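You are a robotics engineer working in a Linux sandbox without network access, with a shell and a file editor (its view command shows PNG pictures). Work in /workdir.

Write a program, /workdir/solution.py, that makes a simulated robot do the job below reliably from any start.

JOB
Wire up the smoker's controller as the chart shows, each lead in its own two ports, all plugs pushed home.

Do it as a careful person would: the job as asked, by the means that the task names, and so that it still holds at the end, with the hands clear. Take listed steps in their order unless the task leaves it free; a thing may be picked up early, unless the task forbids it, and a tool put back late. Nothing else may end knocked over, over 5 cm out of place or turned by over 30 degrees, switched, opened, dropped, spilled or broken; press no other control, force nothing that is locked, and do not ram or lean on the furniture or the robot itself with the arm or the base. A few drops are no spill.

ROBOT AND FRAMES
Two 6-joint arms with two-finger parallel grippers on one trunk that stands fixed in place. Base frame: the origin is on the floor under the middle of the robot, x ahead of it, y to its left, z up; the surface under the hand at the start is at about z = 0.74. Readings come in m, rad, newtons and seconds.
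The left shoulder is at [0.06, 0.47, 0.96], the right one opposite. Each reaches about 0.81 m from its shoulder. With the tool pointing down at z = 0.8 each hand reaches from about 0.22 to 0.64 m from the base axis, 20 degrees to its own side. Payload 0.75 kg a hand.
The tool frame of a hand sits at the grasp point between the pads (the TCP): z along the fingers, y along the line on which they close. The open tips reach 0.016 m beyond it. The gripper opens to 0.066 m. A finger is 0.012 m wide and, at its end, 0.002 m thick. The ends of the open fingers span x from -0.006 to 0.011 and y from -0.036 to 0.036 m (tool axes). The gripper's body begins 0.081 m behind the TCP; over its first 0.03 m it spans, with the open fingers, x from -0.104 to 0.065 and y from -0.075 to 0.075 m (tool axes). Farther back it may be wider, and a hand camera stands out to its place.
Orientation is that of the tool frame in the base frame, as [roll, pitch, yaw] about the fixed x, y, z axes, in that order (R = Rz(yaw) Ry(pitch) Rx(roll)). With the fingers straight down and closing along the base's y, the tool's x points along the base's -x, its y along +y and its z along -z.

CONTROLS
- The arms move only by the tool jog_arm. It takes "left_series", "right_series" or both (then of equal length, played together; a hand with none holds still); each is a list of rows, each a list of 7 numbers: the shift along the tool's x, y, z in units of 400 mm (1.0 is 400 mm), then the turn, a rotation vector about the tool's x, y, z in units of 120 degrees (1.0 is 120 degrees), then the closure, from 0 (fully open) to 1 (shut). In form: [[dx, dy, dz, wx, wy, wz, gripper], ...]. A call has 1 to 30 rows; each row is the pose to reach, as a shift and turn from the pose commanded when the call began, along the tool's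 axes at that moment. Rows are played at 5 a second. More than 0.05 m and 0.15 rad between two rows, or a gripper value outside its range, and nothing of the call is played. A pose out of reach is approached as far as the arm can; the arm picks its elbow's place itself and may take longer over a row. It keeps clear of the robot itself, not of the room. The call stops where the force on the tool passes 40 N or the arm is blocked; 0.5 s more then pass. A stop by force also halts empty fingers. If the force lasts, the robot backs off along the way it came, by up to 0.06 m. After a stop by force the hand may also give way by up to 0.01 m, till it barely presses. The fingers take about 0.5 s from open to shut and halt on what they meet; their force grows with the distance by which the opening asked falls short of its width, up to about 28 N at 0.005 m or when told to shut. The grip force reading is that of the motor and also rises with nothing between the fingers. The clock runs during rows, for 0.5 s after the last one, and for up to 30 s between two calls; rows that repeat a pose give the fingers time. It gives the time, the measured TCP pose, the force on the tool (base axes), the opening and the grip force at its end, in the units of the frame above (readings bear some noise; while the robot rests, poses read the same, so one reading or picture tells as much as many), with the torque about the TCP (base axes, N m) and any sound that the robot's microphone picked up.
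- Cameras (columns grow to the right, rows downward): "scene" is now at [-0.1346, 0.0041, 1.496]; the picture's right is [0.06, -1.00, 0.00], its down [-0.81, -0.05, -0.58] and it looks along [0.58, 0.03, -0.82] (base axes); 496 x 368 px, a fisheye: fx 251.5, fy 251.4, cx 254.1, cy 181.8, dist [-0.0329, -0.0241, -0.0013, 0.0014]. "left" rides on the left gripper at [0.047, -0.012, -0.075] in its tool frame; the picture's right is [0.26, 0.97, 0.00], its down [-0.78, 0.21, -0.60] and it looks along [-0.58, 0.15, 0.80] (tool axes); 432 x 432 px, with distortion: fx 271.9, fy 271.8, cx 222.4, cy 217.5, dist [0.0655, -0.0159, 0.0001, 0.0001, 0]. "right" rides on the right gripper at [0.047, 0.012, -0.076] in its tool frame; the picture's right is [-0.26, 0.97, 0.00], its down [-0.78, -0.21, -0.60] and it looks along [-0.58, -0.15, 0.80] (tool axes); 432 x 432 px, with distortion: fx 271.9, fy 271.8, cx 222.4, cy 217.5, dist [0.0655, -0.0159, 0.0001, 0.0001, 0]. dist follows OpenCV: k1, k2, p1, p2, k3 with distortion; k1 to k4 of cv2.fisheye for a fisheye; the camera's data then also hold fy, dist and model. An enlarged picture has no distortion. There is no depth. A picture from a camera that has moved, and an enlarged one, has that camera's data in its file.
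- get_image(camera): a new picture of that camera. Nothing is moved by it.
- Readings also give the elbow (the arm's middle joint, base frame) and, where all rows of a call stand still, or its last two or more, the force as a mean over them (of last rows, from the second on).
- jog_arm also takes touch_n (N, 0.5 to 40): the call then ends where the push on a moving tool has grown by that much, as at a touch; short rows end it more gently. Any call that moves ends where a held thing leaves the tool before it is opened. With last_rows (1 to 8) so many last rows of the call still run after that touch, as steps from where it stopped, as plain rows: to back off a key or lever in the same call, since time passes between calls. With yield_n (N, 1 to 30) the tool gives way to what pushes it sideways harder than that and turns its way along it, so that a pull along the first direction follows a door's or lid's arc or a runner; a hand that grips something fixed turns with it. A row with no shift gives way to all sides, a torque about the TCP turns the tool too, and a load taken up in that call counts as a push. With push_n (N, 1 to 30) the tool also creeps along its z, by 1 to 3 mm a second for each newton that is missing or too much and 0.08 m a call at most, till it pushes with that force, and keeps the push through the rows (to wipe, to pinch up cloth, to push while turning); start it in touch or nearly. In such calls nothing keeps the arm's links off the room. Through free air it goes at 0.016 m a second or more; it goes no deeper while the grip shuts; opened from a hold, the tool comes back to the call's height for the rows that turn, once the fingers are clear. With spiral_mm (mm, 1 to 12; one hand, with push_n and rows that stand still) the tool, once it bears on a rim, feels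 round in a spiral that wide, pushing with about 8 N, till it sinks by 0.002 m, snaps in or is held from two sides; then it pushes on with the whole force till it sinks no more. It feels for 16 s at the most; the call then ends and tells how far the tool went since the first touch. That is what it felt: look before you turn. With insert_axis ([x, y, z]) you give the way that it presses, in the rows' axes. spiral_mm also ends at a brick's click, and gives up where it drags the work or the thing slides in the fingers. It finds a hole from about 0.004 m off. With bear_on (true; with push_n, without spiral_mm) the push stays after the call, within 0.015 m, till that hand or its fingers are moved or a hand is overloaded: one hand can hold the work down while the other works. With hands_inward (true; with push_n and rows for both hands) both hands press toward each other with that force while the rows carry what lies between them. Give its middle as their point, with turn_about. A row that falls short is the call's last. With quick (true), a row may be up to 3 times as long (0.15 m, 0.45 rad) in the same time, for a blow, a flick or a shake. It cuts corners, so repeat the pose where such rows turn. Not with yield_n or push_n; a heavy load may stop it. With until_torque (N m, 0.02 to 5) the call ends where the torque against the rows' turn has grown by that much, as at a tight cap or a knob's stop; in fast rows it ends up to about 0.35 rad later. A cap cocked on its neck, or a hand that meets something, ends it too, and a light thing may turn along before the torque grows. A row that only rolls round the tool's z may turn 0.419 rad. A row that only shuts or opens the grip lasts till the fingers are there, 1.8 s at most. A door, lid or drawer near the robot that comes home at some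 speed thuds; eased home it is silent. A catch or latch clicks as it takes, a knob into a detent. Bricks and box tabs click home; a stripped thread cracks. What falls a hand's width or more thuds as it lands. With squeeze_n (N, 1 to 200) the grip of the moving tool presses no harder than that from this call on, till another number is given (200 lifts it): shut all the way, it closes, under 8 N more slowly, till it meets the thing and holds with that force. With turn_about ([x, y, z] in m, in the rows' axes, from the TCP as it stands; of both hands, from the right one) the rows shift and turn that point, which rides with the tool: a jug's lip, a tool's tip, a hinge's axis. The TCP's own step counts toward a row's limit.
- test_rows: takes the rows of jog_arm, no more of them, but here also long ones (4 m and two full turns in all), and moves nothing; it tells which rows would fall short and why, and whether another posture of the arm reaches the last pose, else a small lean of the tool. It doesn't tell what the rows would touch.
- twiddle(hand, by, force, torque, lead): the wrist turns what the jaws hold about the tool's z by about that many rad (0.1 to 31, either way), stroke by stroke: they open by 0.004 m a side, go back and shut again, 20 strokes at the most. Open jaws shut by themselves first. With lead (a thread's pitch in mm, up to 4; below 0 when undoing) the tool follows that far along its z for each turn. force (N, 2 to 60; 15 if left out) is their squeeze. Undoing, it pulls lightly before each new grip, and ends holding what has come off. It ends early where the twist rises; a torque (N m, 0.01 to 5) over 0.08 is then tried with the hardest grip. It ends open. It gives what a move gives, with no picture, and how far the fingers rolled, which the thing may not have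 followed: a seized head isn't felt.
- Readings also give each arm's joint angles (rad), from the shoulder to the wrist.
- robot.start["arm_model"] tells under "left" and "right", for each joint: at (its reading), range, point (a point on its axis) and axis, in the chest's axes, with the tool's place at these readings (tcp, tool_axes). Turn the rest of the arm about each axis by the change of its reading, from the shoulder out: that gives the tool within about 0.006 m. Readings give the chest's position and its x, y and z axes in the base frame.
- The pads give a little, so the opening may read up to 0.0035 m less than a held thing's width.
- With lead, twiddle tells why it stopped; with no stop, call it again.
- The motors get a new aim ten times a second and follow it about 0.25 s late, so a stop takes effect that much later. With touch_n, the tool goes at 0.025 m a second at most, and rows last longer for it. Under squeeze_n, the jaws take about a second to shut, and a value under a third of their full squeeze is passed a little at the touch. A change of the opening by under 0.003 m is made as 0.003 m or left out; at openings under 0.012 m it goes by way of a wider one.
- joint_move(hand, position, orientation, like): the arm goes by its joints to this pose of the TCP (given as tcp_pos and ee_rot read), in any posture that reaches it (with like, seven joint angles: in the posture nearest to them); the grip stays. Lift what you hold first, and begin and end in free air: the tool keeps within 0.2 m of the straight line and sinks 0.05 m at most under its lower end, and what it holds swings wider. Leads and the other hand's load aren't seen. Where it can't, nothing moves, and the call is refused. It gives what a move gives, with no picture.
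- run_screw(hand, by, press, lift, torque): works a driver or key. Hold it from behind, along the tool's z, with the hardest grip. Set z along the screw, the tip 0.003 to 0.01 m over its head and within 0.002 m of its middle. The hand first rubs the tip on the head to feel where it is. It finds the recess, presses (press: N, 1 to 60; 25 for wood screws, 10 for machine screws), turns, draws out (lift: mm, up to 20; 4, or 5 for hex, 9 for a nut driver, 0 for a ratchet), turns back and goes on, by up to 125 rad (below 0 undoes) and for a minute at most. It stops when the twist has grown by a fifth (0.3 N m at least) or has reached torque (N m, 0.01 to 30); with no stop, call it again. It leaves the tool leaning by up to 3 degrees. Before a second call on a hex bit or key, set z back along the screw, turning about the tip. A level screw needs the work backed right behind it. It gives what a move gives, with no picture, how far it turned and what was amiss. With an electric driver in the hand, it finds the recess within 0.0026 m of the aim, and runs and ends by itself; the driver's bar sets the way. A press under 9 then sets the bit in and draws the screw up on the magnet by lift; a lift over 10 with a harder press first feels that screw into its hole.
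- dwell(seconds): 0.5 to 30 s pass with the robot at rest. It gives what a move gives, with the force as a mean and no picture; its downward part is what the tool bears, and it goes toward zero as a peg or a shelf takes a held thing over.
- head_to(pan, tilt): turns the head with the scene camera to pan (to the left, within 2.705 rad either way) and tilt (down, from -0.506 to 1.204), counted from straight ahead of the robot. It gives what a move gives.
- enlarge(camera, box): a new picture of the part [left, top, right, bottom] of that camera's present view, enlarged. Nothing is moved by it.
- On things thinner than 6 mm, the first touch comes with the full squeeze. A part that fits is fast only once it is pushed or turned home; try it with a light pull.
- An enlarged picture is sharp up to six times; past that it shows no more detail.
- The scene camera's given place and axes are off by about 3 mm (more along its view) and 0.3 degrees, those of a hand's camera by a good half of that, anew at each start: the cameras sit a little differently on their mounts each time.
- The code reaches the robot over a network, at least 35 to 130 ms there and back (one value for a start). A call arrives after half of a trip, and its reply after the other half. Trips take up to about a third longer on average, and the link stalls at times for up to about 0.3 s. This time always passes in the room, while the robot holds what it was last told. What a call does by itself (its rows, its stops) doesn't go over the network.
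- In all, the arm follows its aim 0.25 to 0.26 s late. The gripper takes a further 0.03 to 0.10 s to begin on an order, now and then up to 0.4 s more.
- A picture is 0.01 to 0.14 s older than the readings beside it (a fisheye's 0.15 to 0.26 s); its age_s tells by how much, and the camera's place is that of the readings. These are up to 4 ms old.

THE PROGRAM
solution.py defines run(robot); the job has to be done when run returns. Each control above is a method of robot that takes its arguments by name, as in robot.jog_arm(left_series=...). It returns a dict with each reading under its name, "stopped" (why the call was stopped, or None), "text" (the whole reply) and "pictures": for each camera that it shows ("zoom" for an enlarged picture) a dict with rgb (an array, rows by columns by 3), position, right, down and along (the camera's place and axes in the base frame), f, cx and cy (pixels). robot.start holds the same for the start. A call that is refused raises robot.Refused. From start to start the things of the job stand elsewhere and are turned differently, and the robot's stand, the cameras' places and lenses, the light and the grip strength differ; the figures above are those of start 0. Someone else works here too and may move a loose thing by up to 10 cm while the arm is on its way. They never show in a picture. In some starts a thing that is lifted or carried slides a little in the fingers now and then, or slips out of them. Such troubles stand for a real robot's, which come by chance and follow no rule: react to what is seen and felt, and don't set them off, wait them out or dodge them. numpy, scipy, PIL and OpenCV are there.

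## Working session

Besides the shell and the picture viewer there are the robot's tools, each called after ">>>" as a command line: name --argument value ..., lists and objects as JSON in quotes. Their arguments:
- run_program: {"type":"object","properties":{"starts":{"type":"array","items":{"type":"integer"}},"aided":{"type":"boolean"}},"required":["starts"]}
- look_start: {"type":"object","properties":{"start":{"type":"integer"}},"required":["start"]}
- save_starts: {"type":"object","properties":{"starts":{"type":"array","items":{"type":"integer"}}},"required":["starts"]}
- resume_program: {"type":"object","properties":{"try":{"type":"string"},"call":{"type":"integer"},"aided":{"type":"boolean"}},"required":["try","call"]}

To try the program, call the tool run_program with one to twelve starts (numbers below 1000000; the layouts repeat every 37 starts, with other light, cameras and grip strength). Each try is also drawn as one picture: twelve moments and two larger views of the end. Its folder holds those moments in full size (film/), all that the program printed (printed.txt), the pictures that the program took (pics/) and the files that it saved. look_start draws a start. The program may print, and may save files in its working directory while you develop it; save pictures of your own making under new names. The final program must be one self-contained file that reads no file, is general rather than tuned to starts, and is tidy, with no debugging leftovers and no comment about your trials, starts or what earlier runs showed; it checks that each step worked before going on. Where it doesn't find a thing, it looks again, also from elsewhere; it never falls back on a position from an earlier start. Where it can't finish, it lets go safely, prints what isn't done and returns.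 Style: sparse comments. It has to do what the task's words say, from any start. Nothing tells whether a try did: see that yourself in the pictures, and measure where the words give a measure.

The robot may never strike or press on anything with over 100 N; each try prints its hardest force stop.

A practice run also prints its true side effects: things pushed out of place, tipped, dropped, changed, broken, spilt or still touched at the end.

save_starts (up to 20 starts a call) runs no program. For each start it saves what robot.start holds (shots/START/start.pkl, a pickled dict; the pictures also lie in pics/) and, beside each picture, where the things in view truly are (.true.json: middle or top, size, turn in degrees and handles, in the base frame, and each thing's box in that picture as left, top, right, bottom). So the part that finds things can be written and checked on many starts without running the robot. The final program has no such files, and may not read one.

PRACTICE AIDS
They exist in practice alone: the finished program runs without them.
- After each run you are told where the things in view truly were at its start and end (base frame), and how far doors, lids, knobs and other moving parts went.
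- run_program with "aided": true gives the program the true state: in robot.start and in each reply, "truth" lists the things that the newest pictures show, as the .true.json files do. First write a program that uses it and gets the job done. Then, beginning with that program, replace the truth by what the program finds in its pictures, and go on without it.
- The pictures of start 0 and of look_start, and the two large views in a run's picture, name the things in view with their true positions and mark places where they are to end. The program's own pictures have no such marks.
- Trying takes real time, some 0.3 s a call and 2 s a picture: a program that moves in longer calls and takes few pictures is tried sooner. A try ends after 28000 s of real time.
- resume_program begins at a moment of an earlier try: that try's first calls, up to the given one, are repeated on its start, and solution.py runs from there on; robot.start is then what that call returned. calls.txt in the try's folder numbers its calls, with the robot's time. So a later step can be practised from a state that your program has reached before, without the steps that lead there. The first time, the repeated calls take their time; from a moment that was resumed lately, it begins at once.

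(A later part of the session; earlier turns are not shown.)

```bash
cd /workdir; sed -n 330,660p src/09_job.py
```

```text
                say(' lay', via, lean, swing, reach, len(path), len(descent))
                self.carry(arm, path)
                self.carry(arm, descent, 0.018)
                return azimuth
        raise Trouble(f'no way was found to carry the {held.colour} lead')

    def in_front(self, point):
        return apply(self.board.T, np.minimum(self.board.local(point), [-0.1, 9, 9]))

    def bring_over(self, arm, held, port, azimuth):
        """Carry a plug whose other end is in, within the length of its lead."""
        goal, azimuth = self.hover(arm, held, port, azimuth)
        anchor = self.board.ports[sum(self.wiring[held.colour]) - port] + UP * BODY / 2
        longest = max(norm(held.moved(arm.tool(goal)).centre - anchor), 0.25)

        def tethered(point):
            return anchor + (point - anchor) * min(1, longest / norm(point - anchor))

        here = held.moved(arm.T).centre
        near = tethered(self.board.ports[port] + UP * 0.06 - heading(azimuth / 2) * 0.07)
        for height, share in ((0.13, 0.5), (0.16, 0.5), (0.13, 0.2), (0.16, 0.85), (0.2, 0.3), (0.2, 0.7)):
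            turning = tethered(self.in_front((0.8 * here + 0.2 * near) * [1, 1, 0] + UP * (TABLE + height)))
            path = arm.sweep(arm.q, held.centre, [(turning, share), (near, 1)], goal)
            if (max(norm(held.moved(arm.tool(q)).centre - anchor) for q in path) < longest + 0.008
                    and self.room.passable(arm, [arm.q] + path, arm.width, 0.008)):
                say(' bring', height, share, len(path))
                self.carry(arm, path, 0.022)
                return azimuth
        raise Trouble(f'no way was found to carry the {held.colour} plug')

    def set_down(self, arm, held, flip):
        """Lay a plug where it can be taken well; a loose lead is lifted clear on the way."""
        cost, T = Planner(self).resting_place(arm, held, flip)
        if cost >= NEVER:
            raise Trouble(f'no place was found for the {held.colour} plug')
        plug, here = held.moved(T), held.moved(arm.T).centre
        if len(self.open_ports(held.colour)) == 2:
            routes = [[(self.hoist(arm, held), 0.6), (plug.centre - plug.axis * back + UP * 0.32, 1),
                       (plug.centre - plug.axis * back * 0.42 + UP * 0.16, 1)] for back in (0.22, 0.17)]
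        else:
            middle = self.in_front((here + plug.centre) * [0.5, 0.5, 0] + UP * max(here[2], LYING + 0.05))
            routes = [[(middle + UP * lift, share)] for lift in (0, 0.04, 0.08) for share in (0.5, 0.1, 0.9)]
        for route in routes:
            path = arm.sweep(arm.q, held.centre, route, arm.reach(shifted(T, UP * 0.04)))
            if self.room.passable(arm, [arm.q] + path, arm.width, 0.008):
                say(' set down', cost, plug.centre, plug.axis)
                self.carry(arm, path, 0.022)
                arm.line(shifted(T, UP * 0.001), 0.01)
                arm.fingers(0.03)
                return self.shifts.append(plug)
        raise Trouble(f'no way was found to move the {held.colour} plug')

    def see_mouth(self, arm, port, mouth, reach):
        """The port's place as this arm, in its present posture, has to aim at it, and the weight of that sighting."""
        view = arm.look(mouth + (reach + 0.006) * STAR, 12)
        fit, seen = find_ring(view, mouth, RINGS[int(port >= 6), int(self.board.pins[port] > 0.012)], port >= 6, reach)
        say(' ring', fit, (seen - self.board.ports[port]) * 1000)
        return [(seen, fit ** 8)] if fit > 0.55 and norm(seen - mouth) < 1.5 * reach else []

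    def push(self, arm, held, azimuth, mouth, forces):
        """Push ever harder while the pin sinks; tells whether the plug snapped home."""
        heard, spot, pin = '', mouth, self.board.pins[self.wiring[held.colour][0]]
        face = held.moved(arm.T).face - mouth
        for force in forces:
            arm.press(upright(held, azimuth, spot + UP * max(face[2] - 0.002, 0)), held.centre, -UP * force)
            heard += arm.heard
            before, face = face, held.moved(arm.T).face - mouth
            say('  push', force, face * 1000, arm.reply[arm.hand + '_force'], arm.heard)
            entering = face[2] < (pin - 0.001 if force < 8 else max(ENTERED, before[2] - 0.0012))
            if 'snap' in heard or not entering or face[2] < -0.003 or norm(face[:2]) > 0.004:
                break
            spot = mouth + face * [1, 1, 0]
        arm.relax()
        return 'snap' in heard + arm.heard

    def enter(self, arm, held, port, azimuth):
        """Come in low, under other leads, and dab the pin on the likeliest spots till it goes in."""
        pin, mouth, seen, stalled = self.board.pins[port], self.board.ports[port], [], False

        def look(reach):
            seen.extend(self.see_mouth(arm, port, mouth, reach))
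            return np.average([place for place, _ in seen[-3:]], 0, [weight for _, weight in seen[-3:]]) if seen else mouth

        def tip():
            plug = held.moved(arm.T)
            return plug.face + plug.axis * pin - mouth

        def entered():
            return tip()[2] < ENTERED - pin and norm(tip()[:2]) < 0.006

        for aside in (0, 0.015, -0.015):
            if not seen:
                arm.settle(upright(held, azimuth, mouth + [-AHEAD, aside, 0.042]), 0.01, 1)
                mouth = look(0.012)
        ahead = APPROACHES[self.seatings[port] % len(APPROACHES)]
        arm.follow([arm.reach(upright(held, azimuth, mouth + [-ahead, 0, z])) for z in (0.042, pin + 0.007)], 0.02)
        spots = grid(-0.005, 0.005, -0.005, 0.005, 0.0005, 0)
        untried, touches = np.ones(spots.shape[:2]), []
        for dab in range(14):
            # a lid that is met lower than it looked also lies farther along the line of sight
            likely = heading(azimuth) * np.clip(-1.3 * (np.median(touches or GIVE) - GIVE), -0.003, 0.003)
            aim = spots.reshape(-1, 3)[blur(untried / (1 + (norm(spots - likely, axis=2) / 0.0015) ** 2) ** 2, 2).argmax()]
            arm.settle(upright(held, azimuth, mouth + aim + UP * (pin + 0.007)), 0.003, 1)
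            if dab % 2 == 0:
                mouth, held = look(0.008), self.in_hand(arm, held)
            above = upright(held, azimuth, mouth + aim + UP * (pin + 0.003))
            arm.line(above)
            if norm((tip() - aim)[:2]) > 0.0012:
                arm.line(above)
            arm.line(shifted(above, -UP * 0.006), 0.003, free=False)
            say(' dab', aim[:2] * 1000, tip() * 1000)
            if norm((tip() - aim)[:2]) < 0.0022 or tip()[2] < -0.003:
                if self.push(arm, held, azimuth, mouth + aim, (7, 11, 15)):
                    return held, mouth, True
                if entered():
                    held = self.in_hand(arm, held)
                if entered():
                    spot = mouth + tip() * [0.5, 0.5, 0]
                    arm.line(upright(held, azimuth, spot + UP * (pin + tip()[2])), free=False)
                    snapped = self.push(arm, held, azimuth, spot, (12, 16, 20, 24))
                    held = held if snapped else self.in_hand(arm, held)
                    if snapped or entered() and (stalled or tip()[2] < 0.002 - pin):
                        return held, mouth, snapped
                    stalled = True
                elif tip()[2] > -0.0035:
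                    touches.append(tip()[2])
            untried *= 1 - 0.8 * np.exp(-(norm((spots - 0.6 * tip() - 0.4 * aim)[..., :2], axis=2) / 0.0014) ** 4)
            arm.line(shifted(arm.T, UP * (0.006 - min(tip()[2], 0))), free=False)
        raise Trouble(f'the {held.colour} plug does not enter its port')

    def insert(self, arm, held, port, azimuth):
        held = self.in_hand(arm, held)
        goal, azimuth = self.hover(arm, held, port, azimuth)
        if np.abs(goal - arm.q).max() > 0.1:
            self.carry(arm, arm.sweep(arm.q, held.centre, [], goal), 0.015)
        self.trail.append(arm.q)
        held, mouth, snapped = self.enter(arm, held, port, azimuth)
        self.trail, self.room.seated[port] = [], held.colour
        self.doubted.add(port)
        self.seatings[port] += 1
        self.heights.pop(port, None)
        plug = held.moved(arm.T)
        arm.fingers(RELEASE)
        plug = self.standing(arm, plug, mouth)
        if not snapped and plug.face[2] - mouth[2] > HOME:
            by_shoulder = Plug(held.colour, PINCH + held.axis * (BODY / 2 + 0.007), held.axis)
            arm.settle(upright(by_shoulder, azimuth, plug.face))
            arm.fingers(0, 4)
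            snapped = self.push(arm, by_shoulder, azimuth, plug.face * [1, 1, 0] + UP * mouth[2], (11, 15, 19))
            arm.fingers(RELEASE)
            plug = self.standing(arm, plug, mouth)
        say(' seated', snapped, (plug.face - mouth) * 1000, plug.axis)
        if plug.face[2] - mouth[2] < HOME + 0.0007 * snapped:
            self.doubted.discard(port)

    def put_back(self, arm):
        """Lay whatever is still held where it came from, by the way it came."""
        trail, self.trail = self.trail, []
        if trail and arm.closure > 0.9 and arm.width > 0.004:
            arm.relax()
            arm.follow(arm.slide(UP * 0.025), 0.015, free=False)
            arm.follow(trail[np.abs(np.array(trail) - arm.q).sum(1).argmin()::-1], 0.022)

    def withdraw(self, arm):
        """Let go and take the hand out of the way; where it catches on a lead, go back and leave another way."""
        with suppress(Trouble):
            self.put_back(arm)
        if arm.closure > 0.9:
            arm.fingers(RELEASE)
        start, back = arm.q, -arm.T[:3, 2]
        for attempt in (0, 2, 3, 4):
            try:
                if attempt:
                    arm.follow([start], 0.015, free=False)
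                if arm.T[2, 3] < 0.9:
                    ways = [back * 0.11, back * 0.07, UP * 0.06, back * [0.09, 0.09, 0], back * 0.03]
                    paths = [arm.slide(way) for way in ways[attempt:] + ways[:attempt]]
                    free = [path for path in paths if self.room.passable(arm, [arm.q] + path, arm.width, 0.004)]
                    arm.follow(free[0] if free else arm.slide(UP * 0.06), 0.02)
                return self.park(arm)
            except Trouble as trouble:
                print(f'Leaving another way: {trouble}.')
        raise Trouble(f'the {arm.hand} hand does not get clear')

    def setbacks(self, arm, plug, tilt, yaw):
        """What doubt about this plug, and earlier failures with it, add to the cost of a grip."""
        cost = 2 * ramp(plug.fit, 0.8, 0.55) if plug.fit else 0
        for grip in (move.grip for move in self.failures):
            if grip.plug.colour == plug.colour and norm(grip.plug.centre - plug.centre) < 0.012:
                cost += 1 + 2 * (grip.arm is arm and grip.tilt == tilt) + (grip.arm is arm and grip.yaw == yaw)
        return cost

    def refusals(self, arm, port):
        return sum(move.grip.arm is arm and move.port == port for move in self.failures)

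    def rank(self):
        """How much harder each lead would get by waiting till all others are in."""
        for colour in self.wiring:
            costs = []
            for others in ({}, {i: c for c in self.wiring if c != colour for i in self.wiring[c]}):
                self.room.seated = others
                planner = Planner(self)
                costs.append(min(planner.fresh(arm, colour) for arm in self.arms.values()))
            self.urgency[colour] = min(costs[1] - costs[0], 8)
        self.room.seated = {}

    def open_ports(self, colour):
        return [i for i in self.wiring[colour] if i not in self.room.seated]

    def crossings(self, colour):
        """How much this lead, once in, would lie in the way of ports that are still open."""
        low, high = sorted(PORTS[self.wiring[colour], 1])
        return sum(1 if i >= 6 else 0.3 for i, port in enumerate(PORTS) if low < port[1] < high and i not in self.room.seated)

    def choose(self, undo=True):
        planner, moves = Planner(self), []
        for port in self.doubted if undo else ():
            if self.seatings[port] < 6 and (move := Planner(self).retake(port, len(self.open_ports(self.room.seated[port])) == 1)):
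                return move
        for colour, plugs in self.loose.items():
            ports = self.open_ports(colour)
            move = planner.next_step(plugs, ports) if ports else None
            if len(ports) == 1:
                if undo and price(move) > 12:
                    move = Planner(self).retake(sum(self.wiring[colour]) - ports[0], True) or move
                moves.append(move and move._replace(cost=move.cost - 9))
            elif move:
                extra = 2.5 * min(self.covered[colour], 2) + self.crossings(colour) - self.urgency[colour]
                moves.append(move._replace(cost=move.cost + extra))
        say('options', *[f'{m.grip.plug.colour[:3]}:{m.cost:.1f}' for m in moves if m])
        return cheapest(moves)

    def perform(self, move):
        arm, seated = move.grip.arm, move.grip.plug.axis[2] < -0.99
        say('MOVE', self.robot.n, arm.hand, move.grip.plug.colour, move.grip.plug.centre[:2], 'port', move.port, np.degrees([move.grip.tilt, move.grip.yaw, move.azimuth or 0, (move.lay or np.pi) - np.pi]), move.grip.flip, 'UNPLUG' * int(seated))
        held = self.unplug(move.grip) if seated else self.grasp(move.grip)
        if move.port is None:
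            self.set_down(arm, held, move.grip.flip)
        elif move.lay is not None:
            self.insert(arm, held, move.port, self.lay_over(arm, held, move.port, move.azimuth, move.lay))
        else:
            self.insert(arm, held, move.port, move.azimuth if seated else self.bring_over(arm, held, move.port, move.azimuth))

    def inspect(self):
        """Look whether the seated plugs still stand in their ports, and how deep; more strictly after a jerk."""
        upset = any(arm.upset for arm in self.arms.values())
        for arm in self.arms.values():
            arm.upset = False
        report = []  # dev
        for y in (0.235, 0, -0.235):
            ports = [i for i in self.room.seated if abs(PORTS[i, 1] - y) < 0.12]
            view = self.scene(apply(self.board.T, [0, y, BOX_TOP + 0.02]), 40) if ports else None
            for i in ports:
                colour, place = self.room.seated[i], self.board.ports[i] + UP * BODY / 2

                def in_port(p):
                    return np.r_[(p.centre - place) / [0.0001, 0.001, 0.01], p.axis[:2] / 0.02]

                fits = [fit_plug(view, Plug(colour, place + UP * z, -UP), in_port, (0.002, 0.001, 0.0005)) for z in (0, 0.004, 0.008)]
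                seen = next(p for p in fits if p.fit > max(other.fit for other in fits) - 0.06)
                report.append(f'{i}:{seen.fit:.2f}/{(seen.centre[2] - place[2]) * 1000:.1f}')  # dev
                shown = view.sample(place + grid(-0.004, 0.004, -0.004, 0.004, 0.001, 0), colour_map(view.rgb / view.white, colour))[0]
                if seen.fit < 0.3 and shown.mean() < 0.3:
                    print(f'The {colour} plug has come out of its port.')
                    del self.room.seated[i]
                    self.doubted.discard(i)
                elif seen.fit > 0.55:
                    height = seen.centre[2] - place[2]
                    before = self.heights.setdefault(i, [])
                    usual = max(np.median(before or 0.0005), -0.0004)
                    if height > usual + (0.0012 if upset else 0.002 if seen.fit > 0.65 else 0.003):
                        self.doubted.add(i)
                    before.append(height)
        say('inspect', *report)

    def wire(self):
        for _ in range(48):
            mark(self)
            self.inspect()
            if len(self.room.seated) == len(PORTS) and not self.doubted:
                return
            self.survey(self.overview())
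            move = self.choose() or self.search()
            if move is None:
                raise Trouble('no way was found to take what is left')
            try:
                self.perform(move)
            except self.mishaps as trouble:
                print(f'Trying again: {trouble}.')
                self.failures.append(move)
            self.withdraw(move.grip.arm)
        raise Trouble('too many tries failed')

    def prepare(self):
        self.find_board()
        self.read_wiring()
        for arm in self.arms.values():
            self.calibrate(arm)
        self.rank()
        say(self.board.T[:2, 3], self.wiring, self.board.pins[:6], np.array(list(self.urgency.values())))

    def let_go(self):
        for arm in self.arms.values():
            with suppress(*self.mishaps):
                if self.room:
                    self.withdraw(arm)
            with suppress(*self.mishaps):
                arm.fingers(max(arm.width, RELEASE))

    def report(self):
        if not self.wiring:
            return print('Not done: no lead is plugged in.')
        for colour, ports in self.wiring.items():
            for port in ports:
                if port not in self.room.seated or port in self.doubted:
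                    print(f"Not done: the {colour} plug is not home in {'the controller' if port >= 6 else 'its box'}.")


def run(robot):
    job = Job(robot)
    try:
        job.prepare()
        job.wire()
        print('All six leads are plugged in as the chart shows.')
    except job.mishaps as trouble:
        print(f'Stopping: {trouble}.')
        job.let_go()
        job.report()
```

```bash
cd /workdir; cat src/01_geom.py src/02_view.py src/03_board.py
```

```text
"""Wire the smoker's controller as its chart shows."""
from collections import namedtuple
from contextlib import suppress
from itertools import product

import cv2
import numpy as np
from scipy import ndimage
from scipy.optimize import least_squares, linear_sum_assignment
from scipy.spatial.transform import Rotation

SIDE = {'left': 1.0, 'right': -1.0}
UP = np.array([0.0, 0.0, 1.0])
STAR = np.array([[1.0, 0, 0], [-1, 0, 0], [0, 1, 0], [0, -1, 0]])
rad = np.radians
norm = np.linalg.norm


class Trouble(Exception):
    pass


# Geometry

def unit(v):
    return np.asarray(v, float) / (norm(v) + 1e-12)


def rx(a):
    c, s = np.cos(a), np.sin(a)
    return np.array([[1, 0, 0], [0, c, -s], [0, s, c]])


def ry(a):
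    c, s = np.cos(a), np.sin(a)
    return np.array([[c, 0, s], [0, 1, 0], [-s, 0, c]])


def rz(a):
    c, s = np.cos(a), np.sin(a)
    return np.array([[c, -s, 0], [s, c, 0], [0, 0, 1]])


def rotm(v):
    return cv2.Rodrigues(np.array(v, float))[0]


def rotv(R):
    return Rotation.from_matrix(R).as_rotvec()


def pose(R, p):
    T = np.eye(4)
    T[:3, :3], T[:3, 3] = R, p
    return T


def nudge(x):
    return pose(rotm(x[3:]), x[:3])


def inv(T):
    return pose(T[:3, :3].T, -T[:3, :3].T @ T[:3, 3])


def apply(T, pts):
    return np.asarray(pts, float) @ T[:3, :3].T + T[:3, 3]


def shifted(T, d):
    return pose(T[:3, :3], T[:3, 3] + d)


def twist(A, B):
    return np.r_[B[:3, 3] - A[:3, 3], rotv(B[:3, :3] @ A[:3, :3].T)]


def heading(a):
    return np.array([np.cos(a), np.sin(a), 0.0])


def bearing(v):
    return np.arctan2(v[1], v[0])


def wrap(a):
    return (a + np.pi) % (2 * np.pi) - np.pi


def across(axis):
    u = unit(np.cross(axis, np.eye(3)[np.argmin(np.abs(axis))]))
    return u, np.cross(axis, u)


def frame(z, x, p):
    z = unit(z)
    x = unit(x - z * np.dot(x, z))
    return pose(np.array([x, np.cross(z, x), z]).T, p)


def grid(x0, x1, y0, y1, step, z):
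    """Points of a level plane laid out like a picture taken from above by the robot."""
    X, Y = np.meshgrid(np.arange(x1, x0 - step / 2, -step), np.arange(y1, y0 - step / 2, -step), indexing='ij')
    return np.dstack([X, Y, np.full_like(X, z)])


# Arm kinematics

Q_LOW = np.array([-3.054, -1.815, 0.035, -3.054, -1.832, -3.054])
Q_HIGH = np.array([3.054, 1.221, 3.106, 3.054, 2.199, 3.054])
UPPER, FORE, HAND, CRANK = np.hypot(0.05955, 0.3), 0.3, 0.1998, np.arctan2(0.05955, 0.3)
FLANGE = np.array([[0.0, 0, 1], [0, 1, 0], [-1, 0, 0]])


def shoulder(hand):
    return np.array([0.06, 0.47 * SIDE[hand], 0.96])


def links(hand, q):
    s = -SIDE[hand]
    R = rz(s * q[0]) @ ry(q[1])
    elbow = shoulder(hand) + R @ [0.05955, 0, 0.3]
    R = R @ ry(q[2] - np.pi / 2)
    wrist = elbow + R[:, 0] * FORE
    R = R @ rx(s * q[3]) @ ry(q[4]) @ rx(s * q[5])
    return elbow, wrist, pose(R @ FLANGE, wrist + R[:, 0] * HAND)


def fk(hand, q):
    return links(hand, q)[2]


def ik(hand, T):
    s = -SIDE[hand]
    w = T[:3, 3] - HAND * T[:3, 2] - shoulder(hand)
    d = norm(w)
    if not 0.14 < d < UPPER + FORE - 1e-4:
        return []
    lean = np.arctan2(np.hypot(w[0], w[1]), w[2]) - np.arccos((d * d + UPPER ** 2 - FORE ** 2) / (2 * d * UPPER))
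    bend = np.pi - np.arccos((UPPER ** 2 + FORE ** 2 - d * d) / (2 * UPPER * FORE))
    M = (rz(bearing(w)) @ ry(lean + bend - np.pi / 2)).T @ T[:3, :3] @ FLANGE.T
    return [np.array([s * bearing(w), lean - CRANK, bend + CRANK, s * np.arctan2(k * M[1, 0], -k * M[2, 0]),
                      k * np.arccos(np.clip(M[0, 0], -1, 1)), s * np.arctan2(k * M[0, 1], k * M[0, 2])]) for k in (1, -1)]


def jacobian(hand, q):
    T = fk(hand, q)
    J = np.zeros((6, 6))
    for i in range(6):
        D = fk(hand, q + 1e-5 * np.eye(6)[i])
        W = D[:3, :3] @ T[:3, :3].T
        J[:, i] = np.r_[D[:3, 3] - T[:3, 3], W[2, 1], W[0, 2], W[1, 0]] / 1e-5
    return J


# Pictures

def gray(rgb):
    return rgb.astype(np.float32) @ np.float32([0.3, 0.5, 0.2])


def blur(img, sigma):
    return cv2.GaussianBlur(np.float32(img), (0, 0), sigma)


def summit(score):
    """The highest value of a map, with its column and row to a fraction of a cell."""
    r, c = np.unravel_index(np.argmax(score), score.shape)
    if not (0 < r < score.shape[0] - 1 and 0 < c < score.shape[1] - 1):
        return 0.0, np.array([c, r], float)
    s = score[r - 1:r + 2, c - 1:c + 2].astype(float)
    mixed = (s[2, 2] + s[0, 0] - s[0, 2] - s[2, 0]) / 4
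    H = np.array([[s[1, 0] + s[1, 2] - 2 * s[1, 1] - 1e-9, mixed], [mixed, s[0, 1] + s[2, 1] - 2 * s[1, 1] - 1e-9]])
    step = np.linalg.lstsq(H, [(s[1, 0] - s[1, 2]) / 2, (s[0, 1] - s[2, 1]) / 2], rcond=None)[0]
    return s[1, 1], np.array([c, r]) + np.clip(step, -1, 1)


class View:
    def __init__(self, pic):
        self.rgb = np.ascontiguousarray(pic['rgb'])
        self.size = np.array(self.rgb.shape[1::-1])
        self.given = frame(pic['along'], np.array(pic['right'], float), pic['position'])
        self.T = self.given
        self.K = np.array([[pic['f'], 0, pic['cx']], [0, pic.get('fy', pic['f']), pic['cy']], [0, 0, 1.0]])
        self.f = self.K[0, 0]
        self.dist = np.zeros(5) if pic.get('dist') is None else np.array(pic['dist'], float)
        self.fish = pic.get('model') == 'fisheye'
        self.masks = None

    @property
    def eye(self):
        return self.T[:3, 3]

    def project(self, pts, T=None):
        p = apply(inv(self.T if T is None else T), pts)
        xy = p[..., :2] / np.maximum(p[..., 2:], 1e-4)
        r2 = (xy ** 2).sum(-1, keepdims=True)
        if self.fish:
            r = np.sqrt(r2) + 1e-12
            t = np.arctan(r)
            xy = xy * t * (1 + sum(k * t ** (2 * i + 2) for i, k in enumerate(self.dist))) / r
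        else:
            r2 = np.minimum(r2, 2.0)
            xy = xy * (1 + self.dist[0] * r2 + self.dist[1] * r2 ** 2)
        return xy * self.K.diagonal()[:2] + self.K[:2, 2]

    def sights(self, uv):
        undo = cv2.fisheye.undistortPoints if self.fish else cv2.undistortPoints
        xy = undo(np.array(uv, float).reshape(-1, 1, 2), self.K, self.dist).reshape(np.shape(uv))
        return np.concatenate([xy, np.ones_like(xy[..., :1])], -1)

    def rays(self, uv):
        d = self.sights(uv) @ self.T[:3, :3].T
        return d / norm(d, axis=-1, keepdims=True)

    def on_plane(self, uv, z):
        d = self.rays(uv)
        return self.eye + d * (z - self.eye[2]) / np.minimum(d[..., 2:], -1e-3)

    def behind(self, point, z):
        """The place at this height that shows where the point does."""
        return self.eye + (point - self.eye) * (z - self.eye[2]) / (point[2] - self.eye[2])

    def inside(self, uv, border=0):
        return ((uv >= border) & (uv <= self.size - 1 - border)).all(-1)

    def sample(self, pts, img=None):
        uv = np.clip(self.project(pts), -99, 9999).astype(np.float32)
        return cv2.remap(self.rgb if img is None else img, uv, None, cv2.INTER_LINEAR), self.inside(uv)

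    def box(self, pts, pad=0):
        """The square part of the picture that holds these points."""
        uv = self.project(np.reshape(pts, (-1, 3)))
        half = min((uv.max(0) - uv.min(0)).max() / 2 + pad, self.size.min() / 2 - 1)
        mid = np.clip((uv.max(0) + uv.min(0)) / 2, half, self.size - 1 - half)
        return [float(v) for v in np.r_[mid - half, mid + half]]


def mosaic(views, pts):
    out, best = np.zeros(pts.shape, np.float32), np.zeros(pts.shape[:2])
    for v in views:
        img, ok = v.sample(pts)
        uv = v.project(pts)
        weight = ok * v.f * (1 + np.minimum(uv, v.size - 1 - uv).min(-1) / 500)
        out[weight > best] = img[weight > best]
        best = np.maximum(best, weight)
    return out, best > 0


# The board, in its own frame: the origin lies under the middle of the row of box ports

TABLE, PLANK, BOX_TOP, UNIT_TOP = 0.74, 0.758, 0.784, 0.8007
BOX_Y = (0.31, 0.235, 0.16, -0.16, -0.235, -0.31)
PORTS = np.array([[0.0, y, BOX_TOP] for y in BOX_Y] + [[0.0132, 0.035 * (2.5 - i), UNIT_TOP] for i in range(6)])
BOXES = [(-0.02, 0.04, y - 0.03, y + 0.03, BOX_TOP) for y in BOX_Y]
UNIT = (-0.008, 0.101, -0.11, 0.11, UNIT_TOP)
BASE = (-0.029, 0.12, -0.36, 0.36, PLANK)
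SHEET = (-0.06, 0.13, -0.37, 0.37, 0.0005)


def within(p, block, pad=0.0):
    x0, x1, y0, y1 = block[:4]
    return (p[..., 0] > x0 - pad) & (p[..., 0] < x1 + pad) & (p[..., 1] > y0 - pad) & (p[..., 1] < y1 + pad)


def spot_board(view):
    """Match six light boxes beside a dark controller; gives the fit and the board's pose."""
    step, best = 0.003, (0.0, None)
    cells = grid(-0.06, 0.066, -0.36, 0.36, step, BOX_TOP)
    light = sum(within(cells, (-0.044, 0.038, y - 0.03, y + 0.03)) for y in BOX_Y)
    pattern = blur(light - 0.6 * within(cells, (-0.032, 0.1, -0.11, 0.11)), 1)
    for yaw in rad(np.arange(-16, 17, 2)):
        field = grid(0.25, 0.85, -0.7, 0.7, step, BOX_TOP)
        img = view.sample(field @ rz(yaw).T)[0].min(2).astype(np.float32)
        fit, (c, r) = summit(cv2.matchTemplate(img, pattern, cv2.TM_CCOEFF_NORMED))
        if fit > best[0]:
            best = fit, pose(rz(yaw), rz(yaw) @ (field[0, 0] - cells[0, 0] - np.array([r, c, 0]) * step))
    return best


def spot_port(view, place, ringed, reach):
    """Find a port's mouth near its expected place; gives the fit, its pixel and its radius."""
    step = 0.0004
    half = 0.007 + reach
    cells = grid(-half, half, -half, half, step, 0) + place
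    img, ok = view.sample(cells, gray(view.rgb))
    r = norm(grid(-0.0068, 0.0068, -0.0068, 0.0068, step, 0), axis=2)
    best = (0.0, None, 0.0)
    for radius in (0.0025, 0.0035) if ok.mean() > 0.8 else ():
        pattern = blur((r > radius) + 3.0 * ringed * (np.abs(r - radius - 0.0004) < 0.0004), 1.3)
        fit, (col, row) = summit(cv2.matchTemplate(img, pattern, cv2.TM_CCOEFF_NORMED))
        if fit > best[0]:
            best = fit, view.project(cells[0, 0] - np.array([row, col, 0]) * step - [0.0068, 0.0068, 0]), radius
    return best


class Board:
    def __init__(self, T, views):
        """Settle the board's pose and the error of the scene camera on the ports seen in these views."""
        self.T, self.camera_error, self.pins = T, np.eye(4), np.full(len(PORTS), 0.01)
        for reach in (0.01, 0.002):
            seen = []
            for v in views:
                for i, p in enumerate(self.ports):
                    fit, uv, radius = spot_port(v, p, i >= 6, reach)
                    if fit > 0.6:
                        self.pins[i] = 0.014 if radius < 0.003 else 0.01  # narrow ports take the long pins
                        seen.append((v, i, uv))
            if len({i for _, i, _ in seen}) < 9:
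                raise Trouble('the ports of the board are not in plain view')

            def misfit(x):
                B, E = T @ pose(rz(x[2]), [x[0], x[1], 0]), nudge(x[3:])
                return np.r_[np.ravel([v.project(apply(B, PORTS[i]), v.given @ E) - uv for v, i, uv in seen]) / 0.3,
                             x[3:] / [0.003, 0.003, 0.005, 0.005, 0.005, 0.005]]

            x = least_squares(misfit, least_squares(misfit, np.zeros(9), x_scale=0.01).x, x_scale=0.01, loss='soft_l1').x
            self.T, self.camera_error = T @ pose(rz(x[2]), [x[0], x[1], 0]), nudge(x[3:])
            for v in views:
                v.T = v.given @ self.camera_error
        self.sheets = {z: mosaic(views, apply(self.T, grid(*SHEET, z)))[0] for z in (BOX_TOP, UNIT_TOP)}

    @property
    def ports(self):
        return apply(self.T, PORTS)

    def local(self, pts):
        return apply(inv(self.T), pts)

    def paint(self, pts, z):
        uv = (np.array([SHEET[3], SHEET[1]]) - pts[..., 1::-1]) / SHEET[4]
        return cv2.remap(self.sheets[z], np.clip(uv, -99, 9999).astype(np.float32), None, cv2.INTER_LINEAR)
```

```bash
cd /workdir; cat src/04_locate.py src/05_plugs.py src/06_chart.py
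```

```text
# Where a hand's camera stands, told from the marks on the board

MARKS = ([(p, 0.007, 0.007) for p in PORTS]
         + [(p + [0.0265, side * 0.012, 0], 0.0115, 0.016) for p in PORTS[:6] for side in (-1, 1)]
         + [(p + [0.0265, 0, 0], 0.015, 0.011) for p in PORTS[6:]]
         + [(np.array([0.083, y, UNIT_TOP]), 0.011, 0.02) for y in (0.085, 0.052, -0.004)])


def finger_corners(width):
    """Two fingers, each as a tip and a root of four corners, in tool axes."""
    ends = ((0.016, -0.003, 0.007, 0.003), (-0.057, -0.028, 0.028, 0.022))
    return np.array([[[x, side * (width / 2 + y), z] for z, x0, x1, thick in ends for x in (x0, x1) for y in (0, thick)]
                     for side in (1, -1)])


def detail(img):
    return blur(img, 0.8) - blur(img, 4)


def rough_place(view, board):
    """Slide, turn and raise the camera till the print on the board's top faces lines up."""
    step, pad, best = 0.002, 40, (0.0, view.T)
    start, mid = view.T, view.on_plane(view.size * [0.5, 0.35], BOX_TOP)
    grey, faces = blur(gray(view.rgb), 1.2), []
    for z, blocks in ((BOX_TOP, BOXES), (UNIT_TOP, [UNIT])):
        cells = grid(-0.02, 0.1, -0.34, 0.34, step, z)
        top = np.float32(sum(within(cells, b) for b in blocks))
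        faces.append((apply(board.T, grid(-0.02 - pad * step, 0.1 + pad * step, -0.34 - pad * step, 0.34 + pad * step, step, z)),
                      top, top * detail(gray(board.paint(cells, z)))))
    for yaw in rad(np.arange(-12, 13, 3)):
        for rise in (-0.04, -0.02, 0, 0.02, 0.04):
            view.T = pose(rz(yaw), mid - rz(yaw) @ mid + UP * rise) @ start
            agree, energy = 0, 1e4
            for field, top, pattern in faces:
                seen = cv2.erode(view.sample(field, view.free)[0], np.ones((5, 5), np.uint8))
                img = detail(view.sample(field, grey)[0]) * seen
                agree = agree + cv2.matchTemplate(img, pattern, cv2.TM_CCORR)
                energy = energy + cv2.matchTemplate(img * img, top, cv2.TM_CCORR)
            fit, (c, r) = summit(agree / np.sqrt(np.abs(energy)))
            if fit > best[0]:
                best = fit, shifted(view.T, board.T[:3, :3] @ [r - pad, c - pad, 0] * step)
    view.T = best[1]


def match_marks(view, board, reach):
    found, due, step, grey = [], 0, 0.0005 if reach < 0.005 else 0.001, gray(view.rgb)
    for centre, hx, hy in MARKS:
        cells = grid(-hx, hx, -hy, hy, step, 0) + centre
        corners = apply(board.T, cells[[0, 0, -1, -1], [0, -1, 0, -1]])
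        away = apply(board.T, centre) - view.eye
        if not view.inside(view.project(corners), 2).all() or -unit(away)[2] < 0.2 or away @ view.T[:3, 2] < 0.02:
            continue
        if view.sample(apply(board.T, cells), view.free)[0].mean() < 0.9:
            continue
        due += 1
        field = grid(-hx - reach, hx + reach, -hy - reach, hy + reach, step, 0) + centre
        soft = max(0.5 * step * view.f / norm(away), 0.4)
        img = blur(view.sample(apply(board.T, field), blur(grey, soft))[0], 0.7)
        pattern = blur(gray(board.paint(cells, centre[2])), 0.7)
        fit, (c, r) = summit(cv2.matchTemplate(img, pattern, cv2.TM_CCOEFF_NORMED))
        if fit > 0.7:
            seen = centre + np.array([reach - r * step, reach - c * step, 0])
            found.append((apply(board.T, centre), view.project(apply(board.T, seen)), 0.15 + 0.0001 * view.f / norm(away)))
    return found, due


def locate(view, board, doubt, reaches, share):
    """Correct the view's pose on the marks; gives the covariance of the result, or None."""
    start, x = view.T, np.zeros(6)
    doubt = np.repeat(doubt, 3)
    for reach in reaches:
        found, due = match_marks(view, board, reach)
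        if len(found) < 3:
            view.T = start
            return None
        pts, uv, sigma = (np.array(a) for a in zip(*found))

        def misfit(x, slack):
            return np.r_[((view.project(pts, start @ nudge(x)) - uv) / (sigma[:, None] * slack)).ravel(), x / doubt]

        for slack in (10, 3, 1):
            sol = least_squares(misfit, x, x_scale=0.01, loss='cauchy', f_scale=2, args=(slack,))
            x = sol.x
        view.T = start @ nudge(x)
    good = norm(sol.fun[:-6].reshape(-1, 2), axis=1) < 4
    view.dbg = pts, sol.fun[:-6].reshape(-1, 2) * sigma[:, None], uv, good, due
    if good.sum() < max(3, share * due):
        view.T = start
        return None
    return np.linalg.inv(sol.jac.T @ sol.jac + np.diag(0.01 / doubt ** 2))



def find_ring(view, place, radius, light, reach):
    """How much of the ring round a port is seen, and its middle; a whole ring is ranged by its width."""
    step, half, grey = 0.00015, 0.00033, gray(view.rgb)
    edges = ((-half, 1), (half, -1 if light else 1))
    cells = grid(-reach - 0.0048, reach + 0.0048, -reach - 0.0048, reach + 0.0048, step, 0) + place
    slopes = np.array(np.gradient(blur(view.sample(cells, grey)[0], 1.3)))
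    slopes /= norm(slopes, axis=0) + 0.25
    offsets = np.mgrid[-32:33, -32:33] * step
    r, best = norm(offsets, axis=0) + 1e-9, (-1.0, None, radius)
    for size in radius * np.array([0.93, 1, 1.07]):
        band = sum(sign * np.exp(-((r - size - d) / 0.0002) ** 2) for d, sign in edges)
        patterns = np.float32(offsets / r * band / np.abs(band).sum())
        fit, (col, row) = summit(sum(cv2.matchTemplate(a, b, cv2.TM_CCORR) for a, b in zip(slopes, patterns)))
        if fit > best[0]:
            best = fit, cells[32, 32] - np.array([row, col, 0]) * step, size
    fit, centre, size = best
    turns = np.linspace(0, 2 * np.pi, 72, endpoint=False)
    spokes = np.array([heading(a + bearing(place - view.eye)) for a in turns])
    along = np.arange(-30, 31) * 0.00004
    slope = np.gradient(blur(view.sample(centre + spokes[:, None] * (size + along[:, None]), grey)[0], (1.5)), axis=1)
    score = sum(sign * ndimage.shift(slope, (0, -d / 0.00004), order=1) for d, sign in edges)
    score = blur(score, 1.5)[:, 14:-14]
    found, terms = along[14:-14][score.argmax(1)], np.c_[spokes[:, :2], np.ones(72), np.cos(turns) ** 2]
    sol = least_squares(lambda x: np.r_[terms @ x - found / 0.00008, x[3] / 2], np.zeros(4), loss='cauchy')
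    x = sol.x * 0.00008
    seen = centre + np.r_[x[:2], 0]
    view.dbg = fit, size + x[2], seen
    return fit * (np.mean(np.abs(sol.fun[:72]) < 2) > 0.55), view.eye + (seen - view.eye) * (radius / (size + x[2]) if fit > 0.8 else 1)

# Plugs

RADIUS, BODY, RELIEF = 0.0075, 0.028, 0.01
LYING = TABLE + RADIUS
COLOURS = {'red': (-1, 12, 0.35), 'orange': (22, 8, 0.5), 'yellow': (50, 9, 0.42),
           'green': (130, 35, 0.22), 'blue': (221, 16, 0.35), 'purple': (266, 24, 0.25)}


def white_point(rgb):
    px = rgb.reshape(-1, 3).astype(np.float32)
    px = px[(px.min(1) > 30) & (px.max(1) < 245)]
    return np.median(px / px.mean(1, keepdims=True), 0)


def colour_map(rgb, colour):
    hue, width, least = COLOURS[colour]
    h, s, v = cv2.split(cv2.cvtColor(blur(rgb, 0.7) / 255, cv2.COLOR_RGB2HSV))
    off = np.abs((h - hue + 180) % 360 - 180)
    return np.clip((width - off) / 3 + 0.5, 0, 1) * np.clip((s - least) / 0.12 + 0.5, 0, 1) * np.clip(s * v / 0.025 - 0.7, 0, 1)


class Plug:
    def __init__(self, colour, centre, axis, fit=0.0):
        self.colour, self.centre, self.axis, self.fit = colour, np.array(centre, float), unit(axis), fit

    @property
    def face(self):
        return self.centre + self.axis * BODY / 2

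    def moved(self, T):
        return Plug(self.colour, apply(T, self.centre), T[:3, :3] @ self.axis, self.fit)

    def rims(self):
        u, v = across(self.axis)
        a = np.linspace(0, 2 * np.pi, 36, endpoint=False)[:, None]
        ring = np.cos(a) * u + np.sin(a) * v
        return np.vstack([self.face - self.axis * s + ring * (0.99 * RADIUS - r)
                          for s, r in ((0, 0), (BODY - 0.001, 0), (BODY, 0.001))])


def resting(plug, pin):
    """How far a plug is from lying on the table, flat or propped on its pin."""
    sine, cosine = plug.axis[2], norm(plug.axis[:2])
    height = max(RADIUS * cosine + BODY / 2 * (np.hypot(sine, 0.03) - 0.03), 0.002 * cosine - (BODY / 2 + pin) * sine)
    off = np.array([(plug.centre[2] - TABLE - height) / 0.001, sine / 0.1])
    return np.sign(off) * np.sqrt(np.log1p(off ** 2))


def plug_patterns():
    """What a lying plug looks like from above at 1 mm a cell, for every turn."""
    cells = grid(-0.03, 0.03, -0.03, 0.03, 0.001, 0)
    out = []
    for turn in rad(np.arange(0, 360, 6)):
        ahead, aside = np.moveaxis(cells @ rz(turn), 2, 0)[:2]
        s, t = np.abs(ahead), np.abs(aside)
        body = (s < 0.0135) & (t > 0.003) & (t < 0.007)
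        tail = (ahead < -0.016) & (s < 0.027) & (t < 0.0025)
        flanks = (s < 0.0135) & (t > 0.0085) & (t < 0.0125)
        nose = (ahead > 0.016) & (s < 0.025) & (t < 0.006)
        shoulders = (ahead < -0.017) & (s < 0.027) & (t > 0.0055) & (t < 0.009)
        parts = ((body, 0.85), (tail, 0.15), (flanks, -0.5), (nose, -0.25), (shoulders, -0.1))
        out.append((turn, np.float32(sum(w * m / m.sum() for m, w in parts))))
    return out


PATTERNS = plug_patterns()


def lead_mask(img, colour):
    mask = colour_map(img, colour)
    strength = blur(np.ptp(img, axis=2), 0.7) * (mask > 0.3)
    return mask * np.clip((strength / (ndimage.maximum_filter(strength, 9) + 1e-3) - 0.35) / 0.2, 0, 1)


def spot_plugs(mask, cells, colour):
    """Plugs in a colour mask of a level plane sampled at 1 mm, the clearest first."""
    mask = np.pad(blur(mask, 0.8), 38)
    thick, found = blur(mask, 4.5), []
    for r, c in np.argwhere((thick == ndimage.maximum_filter(thick, 9)) & (thick > 0.5)):
        crop = mask[max(r - 38, 0):r + 39, max(c - 38, 0):c + 39]
        if crop.shape != (77, 77):
            continue
        scores = [cv2.matchTemplate(crop, pattern, cv2.TM_CCORR) for _, pattern in PATTERNS]
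        k = int(np.argmax([s.max() for s in scores]))
        dr, dc = np.unravel_index(scores[k].argmax(), scores[k].shape)
        centre = cells[0, 0] - np.array([r + dr - 46, c + dc - 46, 0]) * 0.001
        found.append(Plug(colour, centre, heading(PATTERNS[k][0]), scores[k].max()))
    kept = []
    for p in sorted(found, key=lambda p: -p.fit):
        if p.fit > 0.56 and all(norm(p.centre - k.centre) > 0.015 for k in kept):
            kept.append(p)
    return kept


def crossings_under(masks, colour):
    """How many times other leads break this one's mask by lying over it."""
    others = ndimage.binary_dilation(np.max([m for c, m in masks.items() if c != colour], 0) > 0.4, iterations=3)
    labels, _ = ndimage.label(masks[colour] > 0.35, np.ones((3, 3)))
    parts = [k for k in np.unique(labels[others]) if k and np.sum(labels == k) > 30]
    return max(len(parts) - 1, 0)


def outline(uv):
    order = cv2.convexHull(np.float32(uv), returnPoints=False).ravel()
    edges = np.roll(uv[order], -1, 0) - uv[order]
    order, edges = order[norm(edges, axis=1) > 1e-3], edges[norm(edges, axis=1) > 1e-3]
    normals = edges[:, ::-1] * [1, -1] / norm(edges, axis=1, keepdims=True)
    return order, edges, normals * np.sign(np.sum(normals * (uv[order] - uv.mean(0))))


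def beyond(uv, pts):
    """How far pixels lie outside the convex outline of others."""
    order, _, normals = outline(uv)
    return (pts @ normals.T - (normals * uv[order]).sum(1)).max(1)


def plug_edges(view, plug, mask, rivals, img, reach):
    """The body's edges near its outline, but for those against other leads, which may lie in front of it."""
    rims = plug.rims()
    uv = view.project(rims)
    order, edges, normals = outline(uv)
    run = np.r_[0, np.cumsum(norm(edges, axis=1))]
    at = np.linspace(0, run[-1], 160, endpoint=False)
    k = np.searchsorted(run, at, 'right') - 1
    t = ((at - run[k]) / (run[k + 1] - run[k]))[:, None]
    pts, normals = uv[order[k]] + edges[k] * t, normals[k]
    scale = view.f / norm(plug.centre - view.eye)
    stride = max(0.5, scale * 0.00005)
    steps = np.arange(-1, 1.001, 1 / (round(max(reach * scale, 2) / stride) + 5))
    steps = steps / (steps[1] - steps[0]) * stride
    lines = np.float32(pts[:, None] + normals[:, None] * steps[:, None])
    inner, outer, colours = (cv2.remap(a, lines, None, cv2.INTER_LINEAR) for a in (mask, rivals, img))
    change = norm(colours[:, 7:-3] - colours[:, 3:-7], axis=2)
    score = np.sqrt(change) * np.clip(2 * (inner[:, :-10] - inner[:, 10:]), 0, 1)
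    j = np.clip(score.argmax(1), 1, score.shape[1] - 2)
    a, b, c = (score[np.arange(len(j)), j + d] for d in (-1, 0, 1))
    offset = steps[5 + j] + stride * np.clip(0.5 * (a - c) / np.minimum(a - 2 * b + c, -1e-9), -1, 1)
    tail = plug.centre - plug.axis * BODY / 2
    u, v = across(plug.axis)
    neck = view.project(np.array([tail - plug.axis * s + 0.0048 * (np.cos(a) * u + np.sin(a) * v)
                                  for s in (-0.002, RELIEF) for a in np.arange(0, 6.2, 0.52)]))
    ok = (b > 2.5) & view.inside(lines).all(1) & (beyond(neck, pts) > 0) & (outer[np.arange(len(j)), j + 10] < 0.5)
    return (pts + normals * offset[:, None])[ok]


def fit_plug(view, plug, prior, reaches=(0.004, 0.002, 0.0008, 0.0005), among_leads=True):
    """Lay the body's outline on the picture; the result's fit is the share of it that is seen."""
    view.masks = view.masks or {colour: colour_map(view.rgb / view.white, colour) for colour in COLOURS}
    mask, img = view.masks[plug.colour], blur(view.rgb, 0.7)
    rivals = np.max([other for colour, other in view.masks.items() if colour != plug.colour], 0) * among_leads
    u, v = across(plug.axis)
    scale = view.f / norm(plug.centre - view.eye)

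    def placed(x):
        return Plug(plug.colour, plug.centre + x[:3], plug.axis + u * x[3] + v * x[4])

    x = np.zeros(5)
    for reach in reaches:
        edge = plug_edges(view, placed(x), mask, rivals, img, reach)
        if len(edge) < 30:
            return Plug(plug.colour, plug.centre, plug.axis, 0.0)
        sigma = 0.3 + scale * (0.0001 + 0.1 * reach)

        def misfit(x):
            off = beyond(view.project(placed(x).rims()), edge) / sigma
            return np.r_[np.sign(off) * np.sqrt(np.log1p(off ** 2)) * 0.5, prior(placed(x))]

        x = least_squares(misfit, x, x_scale=[0.001] * 3 + [0.03] * 2, max_nfev=15).x
    result = placed(x)
    view.dbg = edge
    result.fit = np.sum(np.abs(beyond(view.project(result.rims()), edge)) < 0.6 + scale * 0.0003) / 160
    return result



# The chart

def stripes(view, board):
    """The two ends of each colour's stripe behind the board, in pixels, the top row first."""
    edge = view.project(apply(board.T, [[0.1, -0.3, PLANK], [0.1, 0.3, PLANK]]))[:, 1].max()
    found = []
    for colour in COLOURS:
        mask = colour_map(view.rgb / view.white, colour) > 0.5
        mask[int(np.clip(edge, 0, view.size[1])):] = False
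        labels, count = ndimage.label(mask)
        lines = []
        for k in np.flatnonzero(np.bincount(labels.ravel())[1:] > 30) + 1:
            uv = np.argwhere(labels == k)[:, ::-1]
            _, spread, axes = np.linalg.svd(uv - uv.mean(0), full_matrices=False)
            way = axes[0] * np.sign(axes[0, 0])
            run = np.percentile((uv - uv.mean(0)) @ way, [1, 99])
            if spread[0] > 7 * spread[1] and way[0] > 0.8 and 0.06 < np.ptp(run) / view.f < 0.25:
                lines.append((colour, uv.mean(0) + run[:, None] * way))
        found += lines
    if not found:
        return []
    groups = [[b for b in found if (np.abs(b[1] - a[1]).mean(0) < np.array([0.03, 0.17]) * view.f).all()] for a in found]
    return sorted(max(groups, key=len), key=lambda stripe: stripe[1][:, 1].mean())


def glyphs(patch, light):
    """The print in a patch, cut to its own bounds and brought to one size."""
    ink = (patch - np.median(patch)) * (1 if light else -1)
    rows, columns = np.nonzero(ink > 0.45 * np.percentile(ink, 99) + 1e-6)
    if len(rows) < 20:
        return np.zeros(24 * 64)
    ink = blur(cv2.resize(ink[rows.min():rows.max() + 1, columns.min():columns.max() + 1], (64, 24)), 1.2)
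    return unit(ink.ravel() - ink.mean())


def read_chart(view, board):
    """Each colour's two ports, by likeness of the chart's print to the print beside the ports."""
    rows = stripes(view, board)
    colours = [colour for colour, _ in rows]
    if len(rows) < 5 or len(set(colours)) < len(rows):
        return None
    ends = np.float32([[u, 40 * k + 40] for k in range(len(rows)) for u in (50, 250)])
    H = cv2.findHomography(ends, np.float32([uv for _, uv in rows]).reshape(-1, 2), cv2.RANSAC, 3.0)[0]
    if H is None:
        return None
    flat = cv2.warpPerspective(gray(view.rgb), H, (420, 280), flags=cv2.INTER_LINEAR | cv2.WARP_INVERSE_MAP)
    colours += [colour for colour in COLOURS if colour not in colours]  # a hidden last row takes what is left
    wiring = {colour: [] for colour in colours}
    for first, columns, half, light in ((0, slice(275, 375), 0.027, False), (6, slice(14, 42), 0.012, True)):
        printed = [glyphs(gray(board.paint(grid(0.015, 0.0375, -half, half, 0.0005, 0) + port, port[2])), light)
                   for port in PORTS[first:first + 6]]
        charted = [glyphs(flat[40 * k + 17:40 * k + 46, columns], light) for k in range(6)]
        likeness = np.array(charted) @ np.array(printed).T
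        view.dbg = getattr(view, 'dbg', []) + [likeness]
        match = linear_sum_assignment(-likeness)[1]
        if np.sum((likeness.argmax(1) == match) & (likeness.max(1) > 0.55)) < 5:
            return None
        for colour, k in zip(colours, match):
            wiring[colour].append(first + int(k))
    return wiring
```

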